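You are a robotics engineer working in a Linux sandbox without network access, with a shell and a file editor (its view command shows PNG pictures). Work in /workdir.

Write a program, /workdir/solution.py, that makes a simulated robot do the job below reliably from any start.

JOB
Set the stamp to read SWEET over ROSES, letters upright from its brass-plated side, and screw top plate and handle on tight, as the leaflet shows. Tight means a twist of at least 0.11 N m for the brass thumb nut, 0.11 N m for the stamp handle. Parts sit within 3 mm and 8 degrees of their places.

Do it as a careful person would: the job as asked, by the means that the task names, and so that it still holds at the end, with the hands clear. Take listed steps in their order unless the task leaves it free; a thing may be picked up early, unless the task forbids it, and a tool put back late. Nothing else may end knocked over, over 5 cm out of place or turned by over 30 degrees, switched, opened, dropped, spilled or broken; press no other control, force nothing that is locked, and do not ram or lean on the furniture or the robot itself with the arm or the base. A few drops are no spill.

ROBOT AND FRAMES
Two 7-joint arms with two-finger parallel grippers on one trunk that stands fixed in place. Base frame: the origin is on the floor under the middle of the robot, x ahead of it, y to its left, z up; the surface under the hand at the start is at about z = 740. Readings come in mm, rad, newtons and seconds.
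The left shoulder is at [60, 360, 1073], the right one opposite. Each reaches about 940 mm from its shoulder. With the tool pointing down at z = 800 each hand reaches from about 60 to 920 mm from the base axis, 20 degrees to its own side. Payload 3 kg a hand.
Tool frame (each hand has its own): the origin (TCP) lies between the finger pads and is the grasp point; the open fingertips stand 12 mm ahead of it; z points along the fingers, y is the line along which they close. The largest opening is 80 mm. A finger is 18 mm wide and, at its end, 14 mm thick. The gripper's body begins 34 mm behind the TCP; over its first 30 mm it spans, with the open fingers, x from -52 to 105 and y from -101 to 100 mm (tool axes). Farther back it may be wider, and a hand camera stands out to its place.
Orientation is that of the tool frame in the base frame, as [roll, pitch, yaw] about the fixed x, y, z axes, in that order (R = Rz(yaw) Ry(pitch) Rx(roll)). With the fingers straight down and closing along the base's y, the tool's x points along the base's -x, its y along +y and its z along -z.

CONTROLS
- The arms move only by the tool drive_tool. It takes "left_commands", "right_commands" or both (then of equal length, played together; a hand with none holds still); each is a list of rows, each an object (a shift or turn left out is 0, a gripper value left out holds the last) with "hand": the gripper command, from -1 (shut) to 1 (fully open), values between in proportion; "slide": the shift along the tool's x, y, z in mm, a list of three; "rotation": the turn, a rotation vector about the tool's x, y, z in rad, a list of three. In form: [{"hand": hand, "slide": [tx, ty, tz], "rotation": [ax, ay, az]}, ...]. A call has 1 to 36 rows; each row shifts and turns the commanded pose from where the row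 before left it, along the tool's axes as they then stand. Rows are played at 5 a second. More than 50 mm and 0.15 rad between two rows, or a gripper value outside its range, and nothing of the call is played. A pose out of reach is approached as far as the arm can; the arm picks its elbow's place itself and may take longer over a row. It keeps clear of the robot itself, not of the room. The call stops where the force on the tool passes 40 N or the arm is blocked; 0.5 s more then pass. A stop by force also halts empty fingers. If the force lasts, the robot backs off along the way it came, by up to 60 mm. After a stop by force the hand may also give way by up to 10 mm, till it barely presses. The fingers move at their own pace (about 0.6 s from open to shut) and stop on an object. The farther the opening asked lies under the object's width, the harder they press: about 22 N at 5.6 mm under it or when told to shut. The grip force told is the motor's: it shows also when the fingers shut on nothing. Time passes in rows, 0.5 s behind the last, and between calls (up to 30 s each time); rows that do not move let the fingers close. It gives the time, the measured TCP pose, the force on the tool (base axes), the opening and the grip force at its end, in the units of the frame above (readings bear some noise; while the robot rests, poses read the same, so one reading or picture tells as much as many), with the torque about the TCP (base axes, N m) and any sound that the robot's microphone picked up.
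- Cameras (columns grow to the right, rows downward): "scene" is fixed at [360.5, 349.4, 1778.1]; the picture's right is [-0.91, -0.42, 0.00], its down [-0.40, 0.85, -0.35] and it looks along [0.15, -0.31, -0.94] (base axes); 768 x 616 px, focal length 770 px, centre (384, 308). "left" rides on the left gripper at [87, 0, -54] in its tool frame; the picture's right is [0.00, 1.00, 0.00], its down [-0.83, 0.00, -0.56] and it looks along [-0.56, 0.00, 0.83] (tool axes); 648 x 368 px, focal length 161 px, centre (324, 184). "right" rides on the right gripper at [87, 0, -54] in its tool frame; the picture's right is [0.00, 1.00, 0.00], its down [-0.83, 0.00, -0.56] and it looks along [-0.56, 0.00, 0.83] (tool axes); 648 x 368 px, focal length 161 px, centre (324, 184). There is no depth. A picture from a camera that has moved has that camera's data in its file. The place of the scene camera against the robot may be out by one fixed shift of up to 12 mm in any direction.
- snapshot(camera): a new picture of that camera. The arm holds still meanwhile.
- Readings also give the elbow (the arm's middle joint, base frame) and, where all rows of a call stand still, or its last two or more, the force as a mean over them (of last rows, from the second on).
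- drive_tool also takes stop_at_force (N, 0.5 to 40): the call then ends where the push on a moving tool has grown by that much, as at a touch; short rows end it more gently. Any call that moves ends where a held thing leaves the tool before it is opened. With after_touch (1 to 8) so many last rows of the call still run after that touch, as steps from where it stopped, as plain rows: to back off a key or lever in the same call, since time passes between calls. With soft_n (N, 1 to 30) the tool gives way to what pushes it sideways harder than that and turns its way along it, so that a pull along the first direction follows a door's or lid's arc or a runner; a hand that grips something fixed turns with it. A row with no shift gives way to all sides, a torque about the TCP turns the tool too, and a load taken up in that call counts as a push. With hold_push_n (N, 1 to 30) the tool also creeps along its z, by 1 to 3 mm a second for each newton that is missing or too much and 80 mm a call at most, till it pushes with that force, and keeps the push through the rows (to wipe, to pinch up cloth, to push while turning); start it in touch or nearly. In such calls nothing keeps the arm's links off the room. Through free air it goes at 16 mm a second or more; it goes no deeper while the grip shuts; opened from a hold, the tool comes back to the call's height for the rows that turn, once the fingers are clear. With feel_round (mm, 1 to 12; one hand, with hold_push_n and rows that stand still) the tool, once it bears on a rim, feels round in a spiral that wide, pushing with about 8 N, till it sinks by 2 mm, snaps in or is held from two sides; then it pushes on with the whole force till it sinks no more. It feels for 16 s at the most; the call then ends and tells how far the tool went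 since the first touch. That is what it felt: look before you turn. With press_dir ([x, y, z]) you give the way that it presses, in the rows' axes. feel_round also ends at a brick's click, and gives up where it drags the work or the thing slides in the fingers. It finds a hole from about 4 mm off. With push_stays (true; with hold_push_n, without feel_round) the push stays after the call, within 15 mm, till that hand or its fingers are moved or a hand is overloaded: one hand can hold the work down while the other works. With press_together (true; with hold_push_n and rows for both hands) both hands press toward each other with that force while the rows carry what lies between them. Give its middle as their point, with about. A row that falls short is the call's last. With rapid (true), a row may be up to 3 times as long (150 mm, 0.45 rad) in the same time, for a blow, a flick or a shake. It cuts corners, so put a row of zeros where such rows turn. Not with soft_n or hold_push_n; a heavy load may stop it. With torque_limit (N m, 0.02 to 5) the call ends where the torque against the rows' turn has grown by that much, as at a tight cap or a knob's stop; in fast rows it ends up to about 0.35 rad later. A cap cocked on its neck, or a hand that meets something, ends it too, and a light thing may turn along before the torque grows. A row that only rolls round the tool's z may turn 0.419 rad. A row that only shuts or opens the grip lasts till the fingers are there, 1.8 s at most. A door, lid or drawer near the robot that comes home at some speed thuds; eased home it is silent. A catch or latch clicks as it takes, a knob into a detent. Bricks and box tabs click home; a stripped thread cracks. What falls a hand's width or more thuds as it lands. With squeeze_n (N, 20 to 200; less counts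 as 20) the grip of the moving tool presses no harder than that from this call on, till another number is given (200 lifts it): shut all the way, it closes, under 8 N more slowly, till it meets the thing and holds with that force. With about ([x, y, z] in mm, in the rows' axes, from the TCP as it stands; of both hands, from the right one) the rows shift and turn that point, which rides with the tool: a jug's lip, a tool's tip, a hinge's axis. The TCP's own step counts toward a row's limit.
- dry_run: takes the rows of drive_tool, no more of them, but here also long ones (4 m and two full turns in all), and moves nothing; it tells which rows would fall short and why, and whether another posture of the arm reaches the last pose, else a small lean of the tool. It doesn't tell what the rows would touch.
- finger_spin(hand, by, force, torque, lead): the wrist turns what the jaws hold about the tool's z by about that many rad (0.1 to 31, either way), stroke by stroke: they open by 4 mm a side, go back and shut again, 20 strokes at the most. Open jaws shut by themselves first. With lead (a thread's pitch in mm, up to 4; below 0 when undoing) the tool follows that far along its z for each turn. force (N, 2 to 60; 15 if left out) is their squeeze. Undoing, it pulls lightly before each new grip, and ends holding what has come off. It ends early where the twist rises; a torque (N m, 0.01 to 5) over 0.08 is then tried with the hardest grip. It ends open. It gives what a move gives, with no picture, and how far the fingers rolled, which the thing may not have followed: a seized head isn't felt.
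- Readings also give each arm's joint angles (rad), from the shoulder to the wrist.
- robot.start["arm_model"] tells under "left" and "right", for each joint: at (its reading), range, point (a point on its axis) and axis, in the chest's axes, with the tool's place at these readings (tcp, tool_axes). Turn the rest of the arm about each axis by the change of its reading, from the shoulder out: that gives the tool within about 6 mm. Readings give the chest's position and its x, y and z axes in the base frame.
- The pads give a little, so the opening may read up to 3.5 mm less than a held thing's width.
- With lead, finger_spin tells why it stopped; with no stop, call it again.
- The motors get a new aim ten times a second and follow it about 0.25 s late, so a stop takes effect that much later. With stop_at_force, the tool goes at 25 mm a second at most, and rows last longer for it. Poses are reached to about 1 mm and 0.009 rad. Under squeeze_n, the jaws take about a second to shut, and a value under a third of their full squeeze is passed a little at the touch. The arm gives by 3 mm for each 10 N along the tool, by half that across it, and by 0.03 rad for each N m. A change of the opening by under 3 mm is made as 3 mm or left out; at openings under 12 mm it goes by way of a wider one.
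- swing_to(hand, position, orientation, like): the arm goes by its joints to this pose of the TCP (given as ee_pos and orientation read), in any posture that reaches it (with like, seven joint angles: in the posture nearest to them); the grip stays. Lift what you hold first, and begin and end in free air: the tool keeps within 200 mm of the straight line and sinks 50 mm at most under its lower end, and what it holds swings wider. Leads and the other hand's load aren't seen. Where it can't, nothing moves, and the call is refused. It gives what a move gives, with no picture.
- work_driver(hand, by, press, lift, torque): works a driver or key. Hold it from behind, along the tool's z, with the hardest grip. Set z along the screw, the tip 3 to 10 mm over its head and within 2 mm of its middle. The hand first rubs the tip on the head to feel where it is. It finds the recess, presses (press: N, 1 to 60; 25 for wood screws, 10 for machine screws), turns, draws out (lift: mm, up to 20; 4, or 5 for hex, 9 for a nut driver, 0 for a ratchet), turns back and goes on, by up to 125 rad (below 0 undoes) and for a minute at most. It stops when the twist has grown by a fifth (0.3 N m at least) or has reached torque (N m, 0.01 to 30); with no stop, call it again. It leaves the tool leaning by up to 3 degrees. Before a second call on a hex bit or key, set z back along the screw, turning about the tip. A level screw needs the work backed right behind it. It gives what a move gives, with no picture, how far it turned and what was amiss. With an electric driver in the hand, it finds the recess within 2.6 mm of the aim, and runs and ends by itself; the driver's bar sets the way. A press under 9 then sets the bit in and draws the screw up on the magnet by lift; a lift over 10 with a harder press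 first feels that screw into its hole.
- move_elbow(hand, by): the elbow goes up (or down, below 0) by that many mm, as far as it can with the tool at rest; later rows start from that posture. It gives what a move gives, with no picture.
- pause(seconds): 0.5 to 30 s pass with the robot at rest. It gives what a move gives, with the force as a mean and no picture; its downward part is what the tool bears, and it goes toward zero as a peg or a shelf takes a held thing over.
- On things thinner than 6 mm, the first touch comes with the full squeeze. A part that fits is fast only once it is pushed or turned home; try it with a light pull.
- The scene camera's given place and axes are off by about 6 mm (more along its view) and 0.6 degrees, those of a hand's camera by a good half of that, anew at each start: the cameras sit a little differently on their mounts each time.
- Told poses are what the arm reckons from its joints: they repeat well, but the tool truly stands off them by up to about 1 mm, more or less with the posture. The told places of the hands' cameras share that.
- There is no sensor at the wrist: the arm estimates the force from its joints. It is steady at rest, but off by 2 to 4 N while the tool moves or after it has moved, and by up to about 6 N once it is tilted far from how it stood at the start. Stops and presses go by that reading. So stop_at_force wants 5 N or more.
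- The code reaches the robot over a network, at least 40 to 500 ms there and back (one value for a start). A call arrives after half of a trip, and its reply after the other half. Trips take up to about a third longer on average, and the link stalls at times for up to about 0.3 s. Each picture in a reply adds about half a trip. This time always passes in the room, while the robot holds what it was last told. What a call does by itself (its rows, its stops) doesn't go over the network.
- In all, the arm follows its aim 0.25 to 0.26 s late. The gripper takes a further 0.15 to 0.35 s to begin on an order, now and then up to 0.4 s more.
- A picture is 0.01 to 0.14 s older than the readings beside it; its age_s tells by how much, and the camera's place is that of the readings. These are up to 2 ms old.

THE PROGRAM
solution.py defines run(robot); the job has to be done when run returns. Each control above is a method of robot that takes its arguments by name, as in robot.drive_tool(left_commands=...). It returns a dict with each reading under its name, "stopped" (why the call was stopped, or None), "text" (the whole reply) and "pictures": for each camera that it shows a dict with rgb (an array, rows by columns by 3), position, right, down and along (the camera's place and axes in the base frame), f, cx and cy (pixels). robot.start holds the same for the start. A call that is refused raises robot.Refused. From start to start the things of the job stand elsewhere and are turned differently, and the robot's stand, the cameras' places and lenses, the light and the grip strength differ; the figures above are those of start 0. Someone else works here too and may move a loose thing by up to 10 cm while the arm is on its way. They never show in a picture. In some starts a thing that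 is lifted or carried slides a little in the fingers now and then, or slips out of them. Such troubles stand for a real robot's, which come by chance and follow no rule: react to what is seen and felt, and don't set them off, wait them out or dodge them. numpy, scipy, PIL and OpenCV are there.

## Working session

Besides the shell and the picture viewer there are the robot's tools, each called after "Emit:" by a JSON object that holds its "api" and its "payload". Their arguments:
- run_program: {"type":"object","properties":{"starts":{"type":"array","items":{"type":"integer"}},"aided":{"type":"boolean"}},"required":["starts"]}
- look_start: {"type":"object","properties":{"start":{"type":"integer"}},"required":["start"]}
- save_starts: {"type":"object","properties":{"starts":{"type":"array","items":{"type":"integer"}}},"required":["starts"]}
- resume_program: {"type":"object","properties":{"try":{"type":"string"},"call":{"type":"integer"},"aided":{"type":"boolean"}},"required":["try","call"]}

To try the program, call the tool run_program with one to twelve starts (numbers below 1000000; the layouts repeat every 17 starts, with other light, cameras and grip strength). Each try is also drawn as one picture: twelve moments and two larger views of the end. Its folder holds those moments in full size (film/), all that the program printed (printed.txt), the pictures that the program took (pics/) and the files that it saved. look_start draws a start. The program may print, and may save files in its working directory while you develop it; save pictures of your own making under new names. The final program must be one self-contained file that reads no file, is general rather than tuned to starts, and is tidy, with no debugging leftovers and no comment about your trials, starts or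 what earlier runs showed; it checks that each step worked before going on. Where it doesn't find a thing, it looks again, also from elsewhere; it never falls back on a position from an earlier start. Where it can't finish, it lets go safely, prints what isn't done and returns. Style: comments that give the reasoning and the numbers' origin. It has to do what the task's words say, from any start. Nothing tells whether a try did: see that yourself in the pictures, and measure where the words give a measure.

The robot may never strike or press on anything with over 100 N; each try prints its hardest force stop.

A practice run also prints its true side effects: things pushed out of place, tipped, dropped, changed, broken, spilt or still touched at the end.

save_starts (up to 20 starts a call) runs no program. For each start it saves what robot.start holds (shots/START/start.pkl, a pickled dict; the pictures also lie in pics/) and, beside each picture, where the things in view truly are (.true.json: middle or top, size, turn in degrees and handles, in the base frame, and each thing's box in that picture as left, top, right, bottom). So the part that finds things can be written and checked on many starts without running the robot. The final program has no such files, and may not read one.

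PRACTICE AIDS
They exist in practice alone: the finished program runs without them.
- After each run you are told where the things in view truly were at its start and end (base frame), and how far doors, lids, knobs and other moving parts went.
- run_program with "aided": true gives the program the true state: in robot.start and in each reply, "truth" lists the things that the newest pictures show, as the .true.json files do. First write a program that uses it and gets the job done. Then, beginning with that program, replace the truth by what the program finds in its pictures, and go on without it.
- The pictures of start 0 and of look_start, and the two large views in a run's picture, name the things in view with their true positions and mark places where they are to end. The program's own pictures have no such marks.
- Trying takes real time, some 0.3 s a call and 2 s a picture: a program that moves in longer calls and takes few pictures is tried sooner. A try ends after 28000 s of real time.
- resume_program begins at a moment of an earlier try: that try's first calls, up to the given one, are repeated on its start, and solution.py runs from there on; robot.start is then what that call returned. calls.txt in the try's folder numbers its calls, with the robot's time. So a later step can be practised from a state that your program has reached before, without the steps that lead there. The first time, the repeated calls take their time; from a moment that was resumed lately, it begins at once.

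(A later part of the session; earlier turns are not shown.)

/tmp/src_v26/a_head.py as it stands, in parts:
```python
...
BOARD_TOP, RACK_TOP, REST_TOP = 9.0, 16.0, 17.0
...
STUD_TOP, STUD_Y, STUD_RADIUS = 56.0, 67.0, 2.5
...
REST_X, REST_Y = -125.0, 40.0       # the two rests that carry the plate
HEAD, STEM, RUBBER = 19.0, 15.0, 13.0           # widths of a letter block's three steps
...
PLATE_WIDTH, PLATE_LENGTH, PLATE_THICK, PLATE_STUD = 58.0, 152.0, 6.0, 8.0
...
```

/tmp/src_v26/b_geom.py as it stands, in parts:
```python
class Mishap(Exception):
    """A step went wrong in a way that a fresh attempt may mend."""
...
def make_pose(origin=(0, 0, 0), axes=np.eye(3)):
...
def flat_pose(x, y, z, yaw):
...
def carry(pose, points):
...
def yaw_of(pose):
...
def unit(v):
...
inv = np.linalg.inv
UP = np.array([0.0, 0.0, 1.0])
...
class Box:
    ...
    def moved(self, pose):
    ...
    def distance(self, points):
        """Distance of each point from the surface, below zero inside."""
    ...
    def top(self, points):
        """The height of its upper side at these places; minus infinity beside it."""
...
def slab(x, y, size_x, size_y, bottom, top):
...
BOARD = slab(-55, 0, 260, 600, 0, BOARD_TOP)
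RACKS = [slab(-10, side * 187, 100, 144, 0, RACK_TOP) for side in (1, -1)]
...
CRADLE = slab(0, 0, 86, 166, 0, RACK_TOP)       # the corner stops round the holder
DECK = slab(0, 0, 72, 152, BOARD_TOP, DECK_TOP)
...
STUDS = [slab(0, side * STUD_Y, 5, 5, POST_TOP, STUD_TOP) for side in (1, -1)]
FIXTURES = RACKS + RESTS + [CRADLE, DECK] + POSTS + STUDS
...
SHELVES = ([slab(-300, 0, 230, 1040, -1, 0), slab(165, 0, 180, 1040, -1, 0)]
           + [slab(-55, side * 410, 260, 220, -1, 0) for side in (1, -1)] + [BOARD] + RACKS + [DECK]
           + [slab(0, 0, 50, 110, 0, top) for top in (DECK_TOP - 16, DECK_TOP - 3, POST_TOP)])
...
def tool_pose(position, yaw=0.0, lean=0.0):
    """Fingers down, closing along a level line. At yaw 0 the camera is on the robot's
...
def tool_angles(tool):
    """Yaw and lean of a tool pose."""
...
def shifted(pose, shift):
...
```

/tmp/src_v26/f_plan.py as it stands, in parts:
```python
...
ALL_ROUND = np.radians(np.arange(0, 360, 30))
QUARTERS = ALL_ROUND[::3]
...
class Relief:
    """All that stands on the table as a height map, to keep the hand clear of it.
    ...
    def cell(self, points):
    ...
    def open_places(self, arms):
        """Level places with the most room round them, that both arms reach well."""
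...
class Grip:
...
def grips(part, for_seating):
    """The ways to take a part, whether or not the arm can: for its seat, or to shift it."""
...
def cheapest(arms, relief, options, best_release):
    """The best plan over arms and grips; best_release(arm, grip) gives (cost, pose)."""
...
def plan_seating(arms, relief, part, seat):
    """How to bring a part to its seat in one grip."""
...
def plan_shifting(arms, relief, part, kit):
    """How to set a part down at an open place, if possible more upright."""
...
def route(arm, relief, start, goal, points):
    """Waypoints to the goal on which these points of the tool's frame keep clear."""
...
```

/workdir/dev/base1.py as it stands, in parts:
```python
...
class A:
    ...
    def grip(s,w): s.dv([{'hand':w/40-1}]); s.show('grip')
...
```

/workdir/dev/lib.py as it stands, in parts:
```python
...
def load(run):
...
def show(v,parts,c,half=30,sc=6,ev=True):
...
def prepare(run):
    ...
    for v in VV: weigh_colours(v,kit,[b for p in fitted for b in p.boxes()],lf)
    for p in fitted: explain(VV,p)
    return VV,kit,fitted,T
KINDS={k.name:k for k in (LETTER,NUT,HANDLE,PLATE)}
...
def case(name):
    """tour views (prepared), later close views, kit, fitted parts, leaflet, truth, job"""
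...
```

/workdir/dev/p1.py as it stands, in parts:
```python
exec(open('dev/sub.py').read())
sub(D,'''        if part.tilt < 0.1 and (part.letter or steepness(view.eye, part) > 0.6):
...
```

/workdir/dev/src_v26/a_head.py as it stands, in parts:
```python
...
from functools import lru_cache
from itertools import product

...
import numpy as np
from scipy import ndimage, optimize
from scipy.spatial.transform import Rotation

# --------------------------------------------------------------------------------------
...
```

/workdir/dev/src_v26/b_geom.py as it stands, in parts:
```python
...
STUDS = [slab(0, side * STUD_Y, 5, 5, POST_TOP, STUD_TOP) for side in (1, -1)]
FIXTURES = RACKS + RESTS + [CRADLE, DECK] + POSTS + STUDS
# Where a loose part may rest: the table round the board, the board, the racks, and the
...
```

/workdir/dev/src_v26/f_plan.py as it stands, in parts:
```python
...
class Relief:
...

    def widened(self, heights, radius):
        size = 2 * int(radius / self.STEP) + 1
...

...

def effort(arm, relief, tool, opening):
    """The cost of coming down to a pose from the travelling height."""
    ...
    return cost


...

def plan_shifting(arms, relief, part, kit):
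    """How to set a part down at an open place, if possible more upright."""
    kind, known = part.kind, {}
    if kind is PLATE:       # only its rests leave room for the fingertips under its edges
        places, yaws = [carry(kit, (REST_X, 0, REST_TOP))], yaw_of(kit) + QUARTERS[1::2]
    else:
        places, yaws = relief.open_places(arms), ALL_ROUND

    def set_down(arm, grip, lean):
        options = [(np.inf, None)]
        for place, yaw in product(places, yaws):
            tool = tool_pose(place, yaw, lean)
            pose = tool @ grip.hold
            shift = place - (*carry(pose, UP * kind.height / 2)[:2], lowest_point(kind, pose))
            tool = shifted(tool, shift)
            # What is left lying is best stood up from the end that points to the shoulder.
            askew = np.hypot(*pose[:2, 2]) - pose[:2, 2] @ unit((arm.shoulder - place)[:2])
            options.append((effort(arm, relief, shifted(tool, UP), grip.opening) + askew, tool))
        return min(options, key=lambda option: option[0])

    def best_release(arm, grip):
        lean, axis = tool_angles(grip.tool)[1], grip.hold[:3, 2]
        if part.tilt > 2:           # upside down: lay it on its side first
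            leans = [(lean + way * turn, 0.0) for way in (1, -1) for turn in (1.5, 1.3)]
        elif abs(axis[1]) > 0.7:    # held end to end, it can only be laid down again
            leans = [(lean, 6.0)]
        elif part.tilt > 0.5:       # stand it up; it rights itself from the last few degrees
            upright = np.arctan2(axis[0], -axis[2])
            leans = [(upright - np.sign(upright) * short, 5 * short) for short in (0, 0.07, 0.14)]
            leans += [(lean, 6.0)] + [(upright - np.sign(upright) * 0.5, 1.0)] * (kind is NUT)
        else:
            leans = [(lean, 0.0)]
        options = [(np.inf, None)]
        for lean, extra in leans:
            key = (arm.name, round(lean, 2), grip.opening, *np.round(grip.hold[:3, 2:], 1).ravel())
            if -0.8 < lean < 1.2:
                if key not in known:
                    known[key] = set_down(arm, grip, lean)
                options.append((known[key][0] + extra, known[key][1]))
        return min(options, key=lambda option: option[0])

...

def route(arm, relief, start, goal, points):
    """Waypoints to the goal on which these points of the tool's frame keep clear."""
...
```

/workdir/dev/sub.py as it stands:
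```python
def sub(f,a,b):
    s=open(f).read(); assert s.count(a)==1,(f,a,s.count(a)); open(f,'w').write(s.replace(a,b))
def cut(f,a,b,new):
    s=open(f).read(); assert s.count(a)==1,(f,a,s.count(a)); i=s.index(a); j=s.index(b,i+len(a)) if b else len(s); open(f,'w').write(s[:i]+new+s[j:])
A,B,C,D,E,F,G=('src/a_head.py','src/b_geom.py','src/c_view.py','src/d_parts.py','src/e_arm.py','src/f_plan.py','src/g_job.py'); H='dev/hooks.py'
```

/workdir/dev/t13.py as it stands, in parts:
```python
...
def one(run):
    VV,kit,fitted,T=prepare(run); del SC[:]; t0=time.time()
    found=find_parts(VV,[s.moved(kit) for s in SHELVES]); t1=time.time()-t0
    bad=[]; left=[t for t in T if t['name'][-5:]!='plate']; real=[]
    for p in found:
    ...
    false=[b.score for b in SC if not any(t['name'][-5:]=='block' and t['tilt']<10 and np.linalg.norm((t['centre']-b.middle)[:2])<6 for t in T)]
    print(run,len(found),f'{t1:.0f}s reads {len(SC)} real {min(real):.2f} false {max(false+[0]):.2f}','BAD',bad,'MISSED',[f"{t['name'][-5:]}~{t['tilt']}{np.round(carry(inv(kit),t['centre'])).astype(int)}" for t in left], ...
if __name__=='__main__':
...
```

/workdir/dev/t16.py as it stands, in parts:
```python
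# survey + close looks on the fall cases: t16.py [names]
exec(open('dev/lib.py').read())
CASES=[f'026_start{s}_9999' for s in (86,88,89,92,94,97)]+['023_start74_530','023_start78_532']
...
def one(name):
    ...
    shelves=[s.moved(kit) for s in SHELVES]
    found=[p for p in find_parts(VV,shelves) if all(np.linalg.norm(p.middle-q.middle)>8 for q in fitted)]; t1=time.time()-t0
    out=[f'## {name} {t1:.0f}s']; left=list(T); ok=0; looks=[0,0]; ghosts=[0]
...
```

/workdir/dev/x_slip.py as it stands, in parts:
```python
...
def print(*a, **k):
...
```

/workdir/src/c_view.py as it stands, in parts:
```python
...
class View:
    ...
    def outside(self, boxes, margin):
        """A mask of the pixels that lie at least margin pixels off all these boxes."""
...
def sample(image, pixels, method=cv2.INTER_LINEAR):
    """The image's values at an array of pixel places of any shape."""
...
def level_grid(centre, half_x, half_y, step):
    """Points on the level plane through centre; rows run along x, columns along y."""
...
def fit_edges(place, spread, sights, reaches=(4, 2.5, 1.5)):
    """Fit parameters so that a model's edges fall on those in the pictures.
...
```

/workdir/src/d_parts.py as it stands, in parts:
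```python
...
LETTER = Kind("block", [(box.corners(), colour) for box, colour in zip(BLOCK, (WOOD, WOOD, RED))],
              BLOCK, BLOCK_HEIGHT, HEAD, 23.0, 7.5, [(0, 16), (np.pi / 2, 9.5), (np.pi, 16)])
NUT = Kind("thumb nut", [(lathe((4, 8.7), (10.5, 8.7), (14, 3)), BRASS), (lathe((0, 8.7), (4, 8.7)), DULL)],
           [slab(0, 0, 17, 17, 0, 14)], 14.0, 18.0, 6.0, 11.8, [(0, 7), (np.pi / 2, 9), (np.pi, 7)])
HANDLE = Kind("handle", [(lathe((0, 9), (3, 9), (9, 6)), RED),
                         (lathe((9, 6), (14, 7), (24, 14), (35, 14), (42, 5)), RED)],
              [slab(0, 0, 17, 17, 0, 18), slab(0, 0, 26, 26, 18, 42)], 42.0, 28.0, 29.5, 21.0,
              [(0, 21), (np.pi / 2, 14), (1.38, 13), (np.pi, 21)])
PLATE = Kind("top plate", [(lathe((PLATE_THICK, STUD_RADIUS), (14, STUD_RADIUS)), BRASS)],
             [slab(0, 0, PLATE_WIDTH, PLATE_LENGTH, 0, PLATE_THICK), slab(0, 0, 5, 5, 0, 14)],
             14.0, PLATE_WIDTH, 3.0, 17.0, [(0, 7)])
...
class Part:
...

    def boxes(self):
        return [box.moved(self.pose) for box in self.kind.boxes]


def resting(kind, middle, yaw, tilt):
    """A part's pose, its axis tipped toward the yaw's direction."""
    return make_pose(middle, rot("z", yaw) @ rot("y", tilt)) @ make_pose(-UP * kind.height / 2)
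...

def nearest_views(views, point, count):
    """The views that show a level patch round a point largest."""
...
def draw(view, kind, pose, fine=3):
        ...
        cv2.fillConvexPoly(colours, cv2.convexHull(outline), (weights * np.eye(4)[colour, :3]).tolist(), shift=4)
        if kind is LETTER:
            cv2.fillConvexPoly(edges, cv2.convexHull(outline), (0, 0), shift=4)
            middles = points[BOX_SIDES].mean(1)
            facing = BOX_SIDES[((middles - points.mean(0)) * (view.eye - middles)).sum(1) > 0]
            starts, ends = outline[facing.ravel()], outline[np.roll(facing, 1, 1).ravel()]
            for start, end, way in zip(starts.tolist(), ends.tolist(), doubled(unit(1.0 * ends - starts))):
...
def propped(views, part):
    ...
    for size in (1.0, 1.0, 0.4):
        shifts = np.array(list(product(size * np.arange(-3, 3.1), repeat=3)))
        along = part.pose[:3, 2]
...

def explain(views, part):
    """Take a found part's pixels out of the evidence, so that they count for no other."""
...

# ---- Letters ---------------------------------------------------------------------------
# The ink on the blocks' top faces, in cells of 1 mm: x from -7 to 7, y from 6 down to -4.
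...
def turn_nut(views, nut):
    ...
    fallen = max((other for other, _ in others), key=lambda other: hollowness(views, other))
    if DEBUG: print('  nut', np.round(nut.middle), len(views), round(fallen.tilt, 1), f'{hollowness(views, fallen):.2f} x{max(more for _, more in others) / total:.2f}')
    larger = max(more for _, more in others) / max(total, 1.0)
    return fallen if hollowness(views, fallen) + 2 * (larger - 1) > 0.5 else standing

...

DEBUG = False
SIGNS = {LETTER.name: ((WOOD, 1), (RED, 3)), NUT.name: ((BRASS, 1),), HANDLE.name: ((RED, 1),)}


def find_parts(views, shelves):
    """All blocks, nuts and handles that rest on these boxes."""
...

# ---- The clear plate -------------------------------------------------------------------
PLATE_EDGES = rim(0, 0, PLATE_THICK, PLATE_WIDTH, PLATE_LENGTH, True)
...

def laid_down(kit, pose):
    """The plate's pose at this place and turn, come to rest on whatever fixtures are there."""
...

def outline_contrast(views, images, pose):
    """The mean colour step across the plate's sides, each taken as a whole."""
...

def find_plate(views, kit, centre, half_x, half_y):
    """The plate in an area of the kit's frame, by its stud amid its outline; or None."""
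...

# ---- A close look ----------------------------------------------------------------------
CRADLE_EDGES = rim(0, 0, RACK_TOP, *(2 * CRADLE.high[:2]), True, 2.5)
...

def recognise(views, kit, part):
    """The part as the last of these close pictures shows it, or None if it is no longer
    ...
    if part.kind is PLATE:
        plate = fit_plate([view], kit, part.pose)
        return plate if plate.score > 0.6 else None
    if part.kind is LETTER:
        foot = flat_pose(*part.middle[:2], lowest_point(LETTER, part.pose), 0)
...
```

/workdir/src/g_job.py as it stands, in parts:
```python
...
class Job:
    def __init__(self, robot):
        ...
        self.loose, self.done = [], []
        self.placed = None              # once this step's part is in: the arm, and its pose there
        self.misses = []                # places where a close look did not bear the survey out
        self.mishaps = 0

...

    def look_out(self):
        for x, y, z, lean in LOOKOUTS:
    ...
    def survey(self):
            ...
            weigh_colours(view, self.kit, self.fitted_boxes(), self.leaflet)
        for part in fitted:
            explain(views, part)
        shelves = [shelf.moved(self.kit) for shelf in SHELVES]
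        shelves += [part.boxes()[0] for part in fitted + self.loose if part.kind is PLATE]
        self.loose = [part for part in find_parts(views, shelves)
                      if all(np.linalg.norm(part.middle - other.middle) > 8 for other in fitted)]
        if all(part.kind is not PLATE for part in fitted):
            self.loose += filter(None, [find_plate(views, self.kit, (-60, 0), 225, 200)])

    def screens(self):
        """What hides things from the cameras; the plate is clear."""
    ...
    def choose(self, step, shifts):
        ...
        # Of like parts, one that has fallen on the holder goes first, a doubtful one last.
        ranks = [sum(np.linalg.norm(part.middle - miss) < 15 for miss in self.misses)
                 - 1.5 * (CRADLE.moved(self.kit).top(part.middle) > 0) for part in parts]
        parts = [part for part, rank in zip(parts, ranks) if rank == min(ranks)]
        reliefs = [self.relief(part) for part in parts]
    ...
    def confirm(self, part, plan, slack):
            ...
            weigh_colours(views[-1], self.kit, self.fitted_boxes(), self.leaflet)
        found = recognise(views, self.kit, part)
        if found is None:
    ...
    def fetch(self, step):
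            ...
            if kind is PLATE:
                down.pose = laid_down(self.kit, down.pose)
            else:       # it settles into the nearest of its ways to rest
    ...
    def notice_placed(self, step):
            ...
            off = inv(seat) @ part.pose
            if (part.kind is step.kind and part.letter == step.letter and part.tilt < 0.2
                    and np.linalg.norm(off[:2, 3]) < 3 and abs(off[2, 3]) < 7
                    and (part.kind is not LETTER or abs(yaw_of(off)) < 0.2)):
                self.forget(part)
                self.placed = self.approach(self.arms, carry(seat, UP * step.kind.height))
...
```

```bash
cd /workdir && export OMP_NUM_THREADS=1 OPENBLAS_NUM_THREADS=1 && python3 - <<'E'
exec(open('dev/sub.py').read())
sub(D,"    if DEBUG: print('  nut', np.round(nut.middle), len(views), round(fallen.tilt, 1), f'{hollowness(views, fallen):.2f} x{max(more for _, more in others) / total:.2f}')\n","")
sub(D,"    return fallen if hollowness(views, fallen) + 2 * (larger - 1) > 0.5 else standing","    # This measure is 0.1 at most for a standing nut and 0.45 at least for a fallen one.\n    return fallen if hollowness(views, fallen) + 2 * (larger - 1) > 0.3 else standing")
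sub(A,"from scipy import ndimage, optimize\n","from scipy import ndimage\nfrom scipy.spatial import ConvexHull\n")
sub(B,"FIXTURES = RACKS","BRASS_PLATE = slab(-37, 0, 2, 50, 11, 25)\nFIXTURES = RACKS")
cut(D,"def explain(","# ---- Letters",'''def explain(views, boxes):
    """Take a known thing's pixels out of the evidence, so that they count for no other."""
    for view in views:
        view.evidence[view.outside(boxes, 1) == 0] = -0.01


''')
sub(D,'''    def boxes(self):
        return [box.moved(self.pose) for box in self.kind.boxes]
''','''    def boxes(self):
        return [box.moved(self.pose) for box in self.kind.boxes]

    def opaque_boxes(self):
        return self.boxes()[self.kind is PLATE:]
''')
cut(D,"def find_parts(","# ---- The clear plate",'''def find_parts(views, shelves, fitted):
    """All blocks, nuts and handles that rest on these boxes, but for the fitted ones."""
    def loose(part):
        return all(np.linalg.norm(part.middle - other.middle) > 8 for other in fitted)

    parts = list(filter(loose, find_upright_blocks(views, shelves)))
    for part in parts + [part for part in fitted if part.kind is not LETTER]:
        explain(views, part.opaque_boxes())
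    grids = [shelf_grid(shelf, 8, 3.0) for shelf in shelves]
    # The rubber is small, and all the colour that shows of a block on a rack.
    promise = np.concatenate([ndimage.gaussian_filter(promise_at(views, grid, (1, 1, 3)), 1.5).ravel() for grid in grids])
    points = np.vstack([grid.reshape(-1, 3) for grid in grids])
    for spot in peaks(promise, points, 0.08, 15):
        part = identify(views, shelves, spot)
        if part and loose(part):
            parts.append(part)
            explain(views, part.boxes())
            promise[np.min([box.distance(points) for box in part.boxes()], 0) < 10] = -1
    return parts


def promise_at(views, grid, weights):
    """How far the pictures agree that something of these colours is at each point."""
    return mosaic(views, grid, lambda view, pixels: sample((view.evidence[..., :3] * np.float32(weights)).max(2), pixels))


''')
cut(D,"def laid_down(","def outline_contrast(",'''def laid_down(ground, pose):
    """The plate's pose at this place and turn, come to rest on whatever is under it."""
    under = level_grid((0, 0, 0), PLATE_WIDTH / 2, PLATE_LENGTH / 2, 1.9).reshape(-1, 3)
    middle = Part(PLATE, pose).middle
    for _ in range(4):          # the more it tilts, the less ground it covers
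        floor = ground.under(carry(pose, under))
        # It lies on that face of the ground's convex hull which is under its middle.
        faces = ConvexHull(np.vstack([floor, floor[0] - 99 * UP]) - middle).equations
        faces = faces[faces[:, 2] > 0.4]
        *normal, offset = faces[(faces[:, 3] / faces[:, 2]).argmax()]
        across = unit(np.cross(pose[:3, 1], normal))
        middle = middle + UP * (PLATE.height / 2 - offset) / normal[2]
        pose = make_pose(middle, np.c_[across, np.cross(normal, across), normal]) @ make_pose(-UP * PLATE.height / 2)
    return pose


def fit_plate(views, ground, pose):
    """The plate lying near a pose; its score is the share of its edges that show."""
    for reaches in ((5, 4, 3), (3, 2, 1.5)):
        pose = laid_down(ground, pose)
        x, share = fit_edges(lambda x: pose @ flat_pose(x[0], x[1], 0, x[2]), (3, 3, 0.06),
                             lambda p: plate_sights(views, p), reaches)
        pose = pose @ flat_pose(x[0], x[1], 0, x[2])
    return Part(PLATE, laid_down(ground, pose), share)


''')
cut(D,"def find_plate(","# ---- A close look",'''def find_plate(views, kit, ground):
    """The plate, by its stud amid its outline; or None."""
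    explain(views, [box.moved(kit) for box in STUDS + [BRASS_PLATE]])
    grids = carry(kit, [level_grid((-50, 0, z), 210, 200, 2.5) for z in range(10, 75, 4)])
    promise = np.where(grids[..., 2] > ground.under(grids)[..., 2] + 5, promise_at(views, grids, (0.1, 1, 0.1)), -1)
    found = []
    for spot in islice(peaks(promise, grids, -0.2, 10), 6):
        near = nearest_views(views, spot, 5)
        if len(near) < 2:
            continue
        stud = match_outline(near, PLATE, [flat_pose(*(spot - 10 * UP), 0)], cube_shifts(5, 1))[0]
        poses = [laid_down(ground, pose) for pose in turned(stud.pose, np.radians(np.arange(0, 180, 3)))]
        poses = [pose for pose in poses if abs(Part(PLATE, pose).middle - stud.middle)[2] < 5]
        if poses:
            images = [colour_logs(view) for view in near]
            plate = fit_plate(near, ground, max(poses, key=lambda pose: outline_contrast(near, images, pose)))
            if DEBUG: print('  stud', np.round(carry(inv(kit), stud.middle)), f'{stud.score:.2f} n{len(poses)} share {plate.score:.2f} tilt {np.degrees(plate.tilt):.0f} yaw {np.degrees(yaw_of(plate.pose)):.0f}', plate.middle - stud.middle)
            if np.linalg.norm(plate.middle - stud.middle) < 6 and plate.score > 0.45:
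                found.append(plate)
    return max(found, key=lambda plate: plate.score, default=None)


''')
sub(A,"from itertools import product","from itertools import chain, islice, product")
sub(D,"def nearest_views(",'''def cube_shifts(reach, step):
    return np.array(list(product(np.arange(-reach, reach + step / 2, step), repeat=3)))


def nearest_views(''')
sub(D,"shifts = np.array(list(product(size * np.arange(-3, 3.1), repeat=3)))","shifts = cube_shifts(3 * size, size)")
sub(F,"    def widened(self",'''    def under(self, points):
        """The points of the map under these."""
        return points * (1, 1, 0) + self.heights[self.cell(points)][..., None] * UP

    def widened(self''')
cut(G,"        for part in fitted:\n            explain","    def screens(",'''        shelves = [shelf.moved(self.kit) for shelf in SHELVES]
        shelves += [part.boxes()[0] for part in fitted + self.loose if part.kind is PLATE]
        self.loose = find_parts(views, shelves, fitted)
        if all(part.kind is not PLATE for part in fitted):
            self.loose += filter(None, [find_plate(views, self.kit, self.relief())])

''')
s=open('dev/lib.py').read().replace("    for p in fitted: explain(VV,p)\n",""); open('dev/lib.py','w').write(s)
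sub('dev/t16.py',"found=[p for p in find_parts(VV,shelves) if all(np.linalg.norm(p.middle-q.middle)>8 for q in fitted)]","found=find_parts(VV,shelves,fitted)")
sub('dev/t13.py',"find_parts(VV,[s.moved(kit) for s in SHELVES])","find_parts(VV,[s.moved(kit) for s in SHELVES],fitted)")
sub('dev/t13.py',"left=[t for t in T if t['name'][-5:]!='plate']","left=[t for t in T if t['name'][-5:]!='plate' and all(np.linalg.norm(t['centre']-q.middle)>6 for q in fitted)]")
sub('dev/t13.py',"min(real)","min(real+[1])")
E
cat > dev/t17.py <<'E'
# plate search on the fall cases
exec(open('dev/lib.py').read())
import io,contextlib
def one(name):
    VV,X,kit,fitted,lf,T,j=case(name); f=io.StringIO(); t0=time.time()
    loose=find_parts(VV,[s.moved(kit) for s in SHELVES],fitted); t1=time.time()
    ground=Relief(kit[2,3],[b.moved(kit) for b in [BOARD]+FIXTURES]+[b for p in fitted+loose for b in p.boxes()]+lf,np.zeros((0,3)))
    globals()['DEBUG']=True
    with contextlib.redirect_stdout(f): p=find_plate(VV,kit,ground)
    globals()['DEBUG']=False
    t=[t for t in T if t['name'][-5:]=='plate'][0]
    false=[f'{q.kind.name}{np.round(carry(inv(kit),q.middle))} {q.score:.2f}' for q in loose if min(np.linalg.norm(u['centre']-q.middle) for u in T)>6]
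    print(name,f'{t1-t0:.0f}+{time.time()-t1:.0f}s T',np.round(carry(inv(kit),t['centre'])),t['tilt'],t['yaw'],'found',p and p.middle-t['centre'],'false',false,'\n'+f.getvalue(),end='',flush=True)
from multiprocessing import Pool
cv2.setNumThreads(1); Pool(2).map(one,sys.argv[1:] or ['023_start'+s for s in '68_714 68_791 81_667 81_745 72_494 72_574 70_590 74_530'.split()],1)
E
python3 dev/t17.py
```

```text
023_start68_791 37+3s T [-45.  -1.  34.] 43 -90.0 found [ 0.5   0.73 -0.29] false [] 
  stud [-48.   0.  35.] -0.01 n15 share 0.65 tilt 43 yaw -180 [ 2.68 -0.1  -1.29]
023_start68_714 38+4s T [-45.  -1.  34.] 43 -90.0 found [ 0.3   1.49 -0.3 ] false [] 
  stud [-47.  -0.  34.] -0.04 n10 share 0.66 tilt 43 yaw 1 [ 1.51  0.51 -0.3 ]
  stud [-67. 162.  26.] -0.89 n60 share 0.32 tilt 6 yaw 30 [ 1.5  -1.78 -3.62]
023_start81_745 39+3s T [-50.  -2.  33.] 39 -90.0 found [ 0.66  0.27 -0.4 ] false [] 
  stud [-51.  -2.  31.] -0.10 n6 share 0.71 tilt 40 yaw 0 [1.94 0.25 1.6 ]
  stud [ -46. -160.   30.] -0.96 n20 share 0.25 tilt 3 yaw 36 [ 1.57 -0.26 -3.35]
023_start81_667 42+3s T [-50.  -2.  33.] 39 -90.0 found [ 0.82  0.16 -0.51] false [] 
  stud [-51.  -1.  31.] -0.02 n5 share 0.59 tilt 40 yaw -180 [ 1.8  -0.02  1.49]
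  stud [ -46. -203.   37.] -1.01 n16 share 0.26 tilt 8 yaw 152 [ 0.3  -1.03 -3.94]
023_start72_494 31+3s T [-8.  0. 61.] 28 -90.0 found [-1.38 -0.16 -0.61] false [] 
  stud [-8.  0. 62.] -0.50 n15 share 0.45 tilt 28 yaw 2 [-0.94  0.14 -1.61]
023_start72_574 32+3s T [-8.  0. 61.] 28 -90.0 found [-1.4  -0.15 -0.61] false [] 
  stud [-8.  0. 59.] -0.45 n23 share 0.46 tilt 28 yaw 2 [-1.19  0.07  1.39]
  stud [-0. -2. 46.] -0.81 n41 share 0.29 tilt 14 yaw 27 [-0.68  1.31 10.75]
023_start70_590 32+3s T [-93. -59.  21.] 11 87.0 found [0.16 0.13 0.1 ] false [] 
  stud [-93. -58.  21.] 0.16 n27 share 0.93 tilt 11 yaw 177 [-0.53  0.13  0.1 ]
023_start74_530 34+3s T [-126.   -0.   24.] 0 -90.0 found [0.68 0.21 0.  ] false [] 
  stud [-125.    0.   25.] 0.16 n49 share 0.72 tilt 0 yaw 0 [ 0.06  0.07 -1.  ]
```

```bash
cd /workdir && export OMP_NUM_THREADS=1 OPENBLAS_NUM_THREADS=1 && python3 - <<'E'
exec(open('dev/sub.py').read())
import re
s=open(D).read(); s=re.sub(r" *if DEBUG: .*\n","",s).replace("DEBUG = False\n",""); open(D,'w').write(s)
sub(D,'''            if np.linalg.norm(plate.middle - stud.middle) < 6 and plate.score > 0.45:
''','''            plate.score += 0.3 * stud.score     # the stud is thin: it scores from -0.5 up, glints under -0.8
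            if np.linalg.norm(plate.middle - stud.middle) < 6 and plate.score > 0.2:
''')
sub(D,"def recognise(views, kit, part):","def recognise(views, ground, part):")
sub(D,'''        plate = fit_plate([view], kit, part.pose)
        return plate if plate.score > 0.6 else None
''','''        plate = fit_plate([view], ground, part.pose)
        if plate.score > 0.6:
            return plate
        stud, _ = match_outline([view], PLATE, [part.pose], level_shifts(3, 0.5))
        return stud if stud.score > -0.3 else None
''')
sub(G,"found = recognise(views, self.kit, part)","found = recognise(views, self.relief(part), part)")
sub(G,"laid_down(self.kit, down.pose)","laid_down(self.relief(), down.pose)")
sub(F,"def effort(",'''def stud_grips(plate):
    """Where the plate's edges can't be got at, it is lifted by its stud."""
    normal = plate.pose[:3, 2]
    for yaw, off in product(np.arctan2(normal[1], normal[0]) + ALL_ROUND, (0, -0.15, 0.15, -0.3, 0.3)):
        tips = carry(plate.pose, UP * (PLATE_THICK + 2 + 9 * abs(off)))
        lean = np.arctan2(normal @ (np.cos(yaw), np.sin(yaw), 0), normal[2])
        tool = tool_pose(tips, yaw, lean + off) @ make_pose(-12 * UP)
        if abs(tool[:3, 1] @ normal) < 0.06:
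            yield Grip(PLATE, tool, inv(tool) @ plate.pose, 2 * STUD_RADIUS, 18.0, 1.0 + 5 * abs(off))


def effort(''')
cut(F,"def plan_shifting(","def route(",'''def plan_shifting(arms, relief, part, kit):
    """How to set a part down at an open place, if possible upright."""
    kind, known, options = part.kind, {}, grips(part, False)
    places = relief.open_places(arms)
    if kind is PLATE:       # only its rests leave room for the fingertips under its edges
        places, options = [carry(kit, (REST_X, 0, REST_TOP))], chain(options, stud_grips(part))

    def set_down(arm, grip, lean):
        choices, yaws = [(np.inf, None)], ALL_ROUND
        if kind is PLATE:
            yaws = yaw_of(kit) - yaw_of(tool_pose(UP, 0, lean) @ grip.hold) + QUARTERS[::2]
        for place, yaw in product(places, yaws):
            tool = tool_pose(place, yaw, lean)
            pose = tool @ grip.hold
            shift = place - (*carry(pose, UP * kind.height / 2)[:2], lowest_point(kind, pose))
            tool = shifted(tool, shift)
            # What is left lying is best stood up from the end that points to the shoulder.
            askew = np.hypot(*pose[:2, 2]) - pose[:2, 2] @ unit((arm.shoulder - place)[:2])
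            choices.append((effort(arm, relief, shifted(tool, UP), grip.opening) + askew, tool))
        return min(choices, key=lambda choice: choice[0])

    def best_release(arm, grip):
        lean, axis = tool_angles(grip.tool)[1], grip.hold[:3, 2]
        if part.tilt > 2.2:         # upside down: lay it on its side first
            leans = [(lean + way * turn, 0.0) for way in (1, -1) for turn in (1.5, 1.3)]
        elif abs(axis[1]) > 0.7:    # held end to end, it can only be laid down again
            leans = [(lean, 6.0)]
        else:                       # stand it up; it rights itself from the last few degrees
            upright = np.arctan2(axis[0], -axis[2])
            leans = [(upright - np.sign(upright) * short, 5 * short) for short in (0, 0.07, 0.14)]
            leans += [(lean, 6.0)] + [(upright - np.sign(upright) * 0.5, 1.0)] * (kind is NUT)
        choices = [(np.inf, None)]
        for lean, extra in leans:
            key = (arm.name, round(lean, 2), grip.opening, *np.round(grip.hold[:3, 2 * (kind is not PLATE):], 1).ravel())
            if -0.8 < lean < 1.2:
                if key not in known:
                    known[key] = set_down(arm, grip, lean)
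                choices.append((known[key][0] + extra, known[key][1]))
        return min(choices, key=lambda choice: choice[0])

    return cheapest(arms, relief, options, best_release)


''')
sub(F,'''        if kind is LETTER:
            depth, width = (15, STEM) if part.tilt > 2 else (depth if for_seating else 13, HEAD)
''','''        if kind is LETTER:
            depth, width = (15, STEM) if part.tilt > 2 else (depth if for_seating else 13, HEAD)
        elif kind is HANDLE and part.tilt > 2:
            depth = 35
''')
sub(G,'''            if (part.kind is step.kind and part.letter == step.letter and part.tilt < 0.2
                    and np.linalg.norm(off[:2, 3]) < 3 and abs(off[2, 3]) < 7
                    and (part.kind is not LETTER or abs(yaw_of(off)) < 0.2)):
''','''            if (part.kind is step.kind and part.letter == step.letter and self.doubts(part) < 2
                    and part.tilt < (0.04 if part.kind is PLATE else 0.2)
                    and np.linalg.norm(off[:2, 3]) < 3 and abs(off[2, 3]) < 7
                    and (part.kind is not LETTER or abs(yaw_of(off)) < 0.2)):
''')
sub(G,'''        ranks = [sum(np.linalg.norm(part.middle - miss) < 15 for miss in self.misses)
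                 - 1.5 * (CRADLE.moved(self.kit).top(part.middle) > 0) for part in parts]
''','''        ranks = [self.doubts(part) - 1.5 * (DECK.moved(self.kit).top(part.middle) > 0) for part in parts]
''')
sub(G,"    def look_out(self):",'''    def doubts(self, part):
        return sum(np.linalg.norm(part.middle - miss) < 15 for miss in self.misses)

    def not_seated(self, step):
        """The mishap that a step's part turns out not to be in its place."""
        self.placed = None
        self.misses.append(Part(step.kind, self.seat(step)).middle)
        return Mishap(f"{step.name} is not seated")

    def look_out(self):''')
sub(G,'''                self.placed = None
                raise Mishap(f"the {kind.name} is not on its stud")
''','''                raise self.not_seated(step)
''')
sub(G,'''            self.placed = None
            raise Mishap(f"{step.name} is not seated")
''','''            raise self.not_seated(step)
''')
sub(G,"# places where a close look did not bear the survey out","# places where a part was believed to be and was not")
E
cat > dev/t18.py <<'E'
# planning on the fall cases
exec(open('dev/lib.py').read())
class R: start=pickle.load(open('shots/0/start.pkl','rb'))
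def job_of(name):
    VV,X,kit,fitted,lf,T,j=case(name); J=Job(R); J.kit,J.holder,J.leaflet,J.heaps,J.done=kit,j['holder'],lf,j['heaps'],STEPS[:j['done']]
    f=f'dev/cases/{name}.loose'
    if not os.path.exists(f):
        J.loose=find_parts(VV,[s.moved(kit) for s in SHELVES],fitted)
        J.loose+=filter(None,[find_plate(VV,kit,J.relief())]); pickle.dump([(p.kind.name,p.pose,p.letter) for p in J.loose],open(f,'wb'))
    J.loose=[Part(KINDS[n],p,1,l) for n,p,l in pickle.load(open(f,'rb'))]
    return J
def one(name):
    J=job_of(name); out=[]
    for p in J.loose:
        if p.tilt<0.05 and '023' in name: continue
        step=[s for s in STEPS if s.kind is p.kind and (p.letter is None or s.letter==p.letter)][-1]; r=J.relief(p); t0=time.time()
        a=plan_seating(J.arms,r,p,J.seat(step)); b=plan_shifting(J.arms,r,p,J.kit) if a.cost>4 else a
        if min(a.cost,b.cost)>5 or p.kind is PLATE and p.tilt>.05:
            out.append(f"  {p.kind.name[-5:]}~{np.degrees(p.tilt):.0f}{np.round(carry(inv(J.kit),p.middle)).astype(int)} seat {a.cost:.1f} shift {b.cost:.1f} "+(f"{b.arm.name} {np.array(tool_angles(b.grip.tool))}>{np.array(tool_angles(b.release))} w{b.grip.width}" if b.arm else '')+f" {time.time()-t0:.0f}s")
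    print(name,J.kit[:2,3].round(),len(J.loose),'\n'+'\n'.join(out) if out else '',flush=True)
if __name__=='__main__':
    from multiprocessing import Pool
    cv2.setNumThreads(1); Pool(2).map(one,sys.argv[1:] or ['023_start'+s for s in '68_714 81_667 72_494 70_590 74_530 78_532 78_445'.split()]+[f'026_start{s}_9999' for s in (86,88,89,92,94,97)],1)
E
python3 dev/t18.py
```

```text
023_start68_714 [672.  41.] 4 
  plate~43[-45   1  34] seat inf shift 3.1 right [-3.12  0.76]>[-0. -0.] w5.0 1s
023_start81_667 [672.  91.] 4 
  plate~40[-49  -2  32] seat inf shift 2.8 right [-3.14  0.7 ]>[ 0. -0.] w5.0 0s
023_start70_590 [722. -59.] 4 
  plate~11[-93 -58  21] seat inf shift 1.7 right [-0.05  0.18]>[ 0. -0.] w5.0 0s
023_start72_494 [672. -60.] 4 
  plate~28[-9  0 60] seat inf shift 2.1 left [-3.14  0.49]>[-0.03 -0.  ] w5.0 0s
023_start78_532 [672. -60.] 10 
  block~90[ 88 -14  10] seat inf shift 9.8 right [ 0.13 -0.24]>[-0.52 -0.24] w32.0 1s
023_start74_530 [773. 140.] 6 
  block~102[  46 -241   23] seat inf shift 8.3 right [2.89 0.24]>[1.05 0.24] w19.0 11s
023_start78_445 [672. -60.] 10 
  block~90[ 64 -29  18] seat inf shift inf  0s
026_start86_9999 [672.  90.] 13 
  block~99[ 50 240  22] seat inf shift 8.2 left [-0.46  0.  ]>[2.62 0.  ] w19.0 9s
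  b nut~90[  54 -112   18] seat inf shift 10.0 right [0.52 0.  ]>[-2.62  0.  ] w18.0 5s
  b nut~180[ 99 118   7] seat inf shift inf  0s
  block~90[-3 96 18] seat inf shift inf  0s
  block~90[  4 123  26] seat inf shift 9.3 left [-1.79  0.  ]>[-2.62  0.  ] w32.0 4s
026_start88_9999 [672.  40.] 11 
  block~99[ -48 -107   23] seat inf shift 11.9 left [-1.9  0. ]>[-1.05  0.  ] w19.0 1s
  block~98[ 21 105  22] seat inf shift 7.5 left [-1.58 -0.12]>[ 2.62 -0.12] w19.0 15s
  block~90[ 69 222  18] seat inf shift 7.9 left [-0.29  0.  ]>[-2.62  0.  ] w32.0 5s
  b nut~90[ -6 151  25] seat inf shift 8.7 left [0.79 0.  ]>[-2.62  0.  ] w14.0 6s
  block~90[96 50 10] seat inf shift 5.5 left [-0.32 -0.24]>[-2.62  1.19] w19.0 1s
026_start89_9999 [672. -61.] 13 
  block~62[-80 -48  24] seat inf shift 6.1 right [2.44 0.52]>[-2.62 -0.55] w19.0 1s
  block~90[110 147  10] seat inf shift 13.4 left [2.85 0.7 ]>[0.52 0.7 ] w32.0 1s
  b nut~0[-79 -71  16] seat inf shift inf  0s
  block~73[-5 97 20] seat inf shift 7.8 left [1.59 0.85]>[ 3.14 -0.42] w19.0 1s
026_start94_9999 [722.  -9.] 12 
  block~90[  71 -261   18] seat inf shift 7.6 right [0.82 0.  ]>[-2.62  0.  ] w19.0 16s
  block~75[ 18 -93  21] seat inf shift inf  0s
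  plate~12[-100   30   22] seat inf shift 1.7 left [0.   0.21]>[0.03 0.  ] w5.0 0s
026_start92_9999 [723. -10.] 11 
  andle~180[ 94 -30  21] seat inf shift inf  0s
  block~90[  30 -197   26] seat inf shift 7.5 right [2.9 0. ]>[1.05 0.  ] w19.0 33s
026_start97_9999 [672.  90.] 14 
  block~90[ 104 -123   10] seat inf shift 13.0 left [-2.57  0.52]>[0.52 0.52] w32.0 0s
  block~90[-71 -69  18] seat inf shift 9.8 left [-2.62  0.12]>[-1.05  0.12] w19.0 10s
```

```bash
cd /workdir && ls && ls src dev && wc -l src/*.py && cat dev/build.sh
```

```text
__pycache__
dev
pics
runs
shots
solution.py
src
start0
viz
dev:
base0.py
base1.py
build.sh
cache_011_start34.pkl
cache_011_start36.pkl
cache_011_start39.pkl
cache_011_start40.pkl
cache_011_start43.pkl
cache_011_start44.pkl
cache_012_start37.pkl
cache_012_start38.pkl
cache_012_start41.pkl
cache_012_start42.pkl
cache_012_start45.pkl
cache_012_start46.pkl
cache_012_start47.pkl
cache_012_start48.pkl
cache_012_start49.pkl
cache_012_start50.pkl
cal0.npy
cases
cutlog.py
d_parts_v1.py.bak
e1.py
e2.py
e3.py
e4.py
e5.py
e6.py
falls.sh
fit0.py
geo.py
hooks.py
lay.py
letters.pkl
lib.py
m1.py
m2.py
mont.py
p1.py
res.py
scene_011_start34.pkl
scene_011_start36.pkl
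scene_011_start39.pkl
scene_011_start40.pkl
scene_011_start43.pkl
scene_011_start44.pkl
src_v26
sub.py
t1.py
t10.py
t11.py
t12.py
t13.py
t14.py
t15.py
t16.py
t17.py
t18.py
t2.py
t3.py
t4.py
t5.py
t6.py
t7.py
t8.py
t9.py
v.py
x_drop.py
x_drop2.py
x_dry.py
x_p1.py
x_p12.py
x_slip.py
x_survey.py

src:
a_head.py
b_geom.py
c_view.py
d_parts.py
e_arm.py
f_plan.py
g_job.py
    45 src/a_head.py
   162 src/b_geom.py
   224 src/c_view.py
   647 src/d_parts.py
   189 src/e_arm.py
   255 src/f_plan.py
   503 src/g_job.py
  2025 total
#!/bin/bash
# build.sh [extra files...]  -> solution.py
cd /workdir; cat src/*.py "$@" > solution.py; python3 -m py_compile solution.py && wc -l solution.py
```

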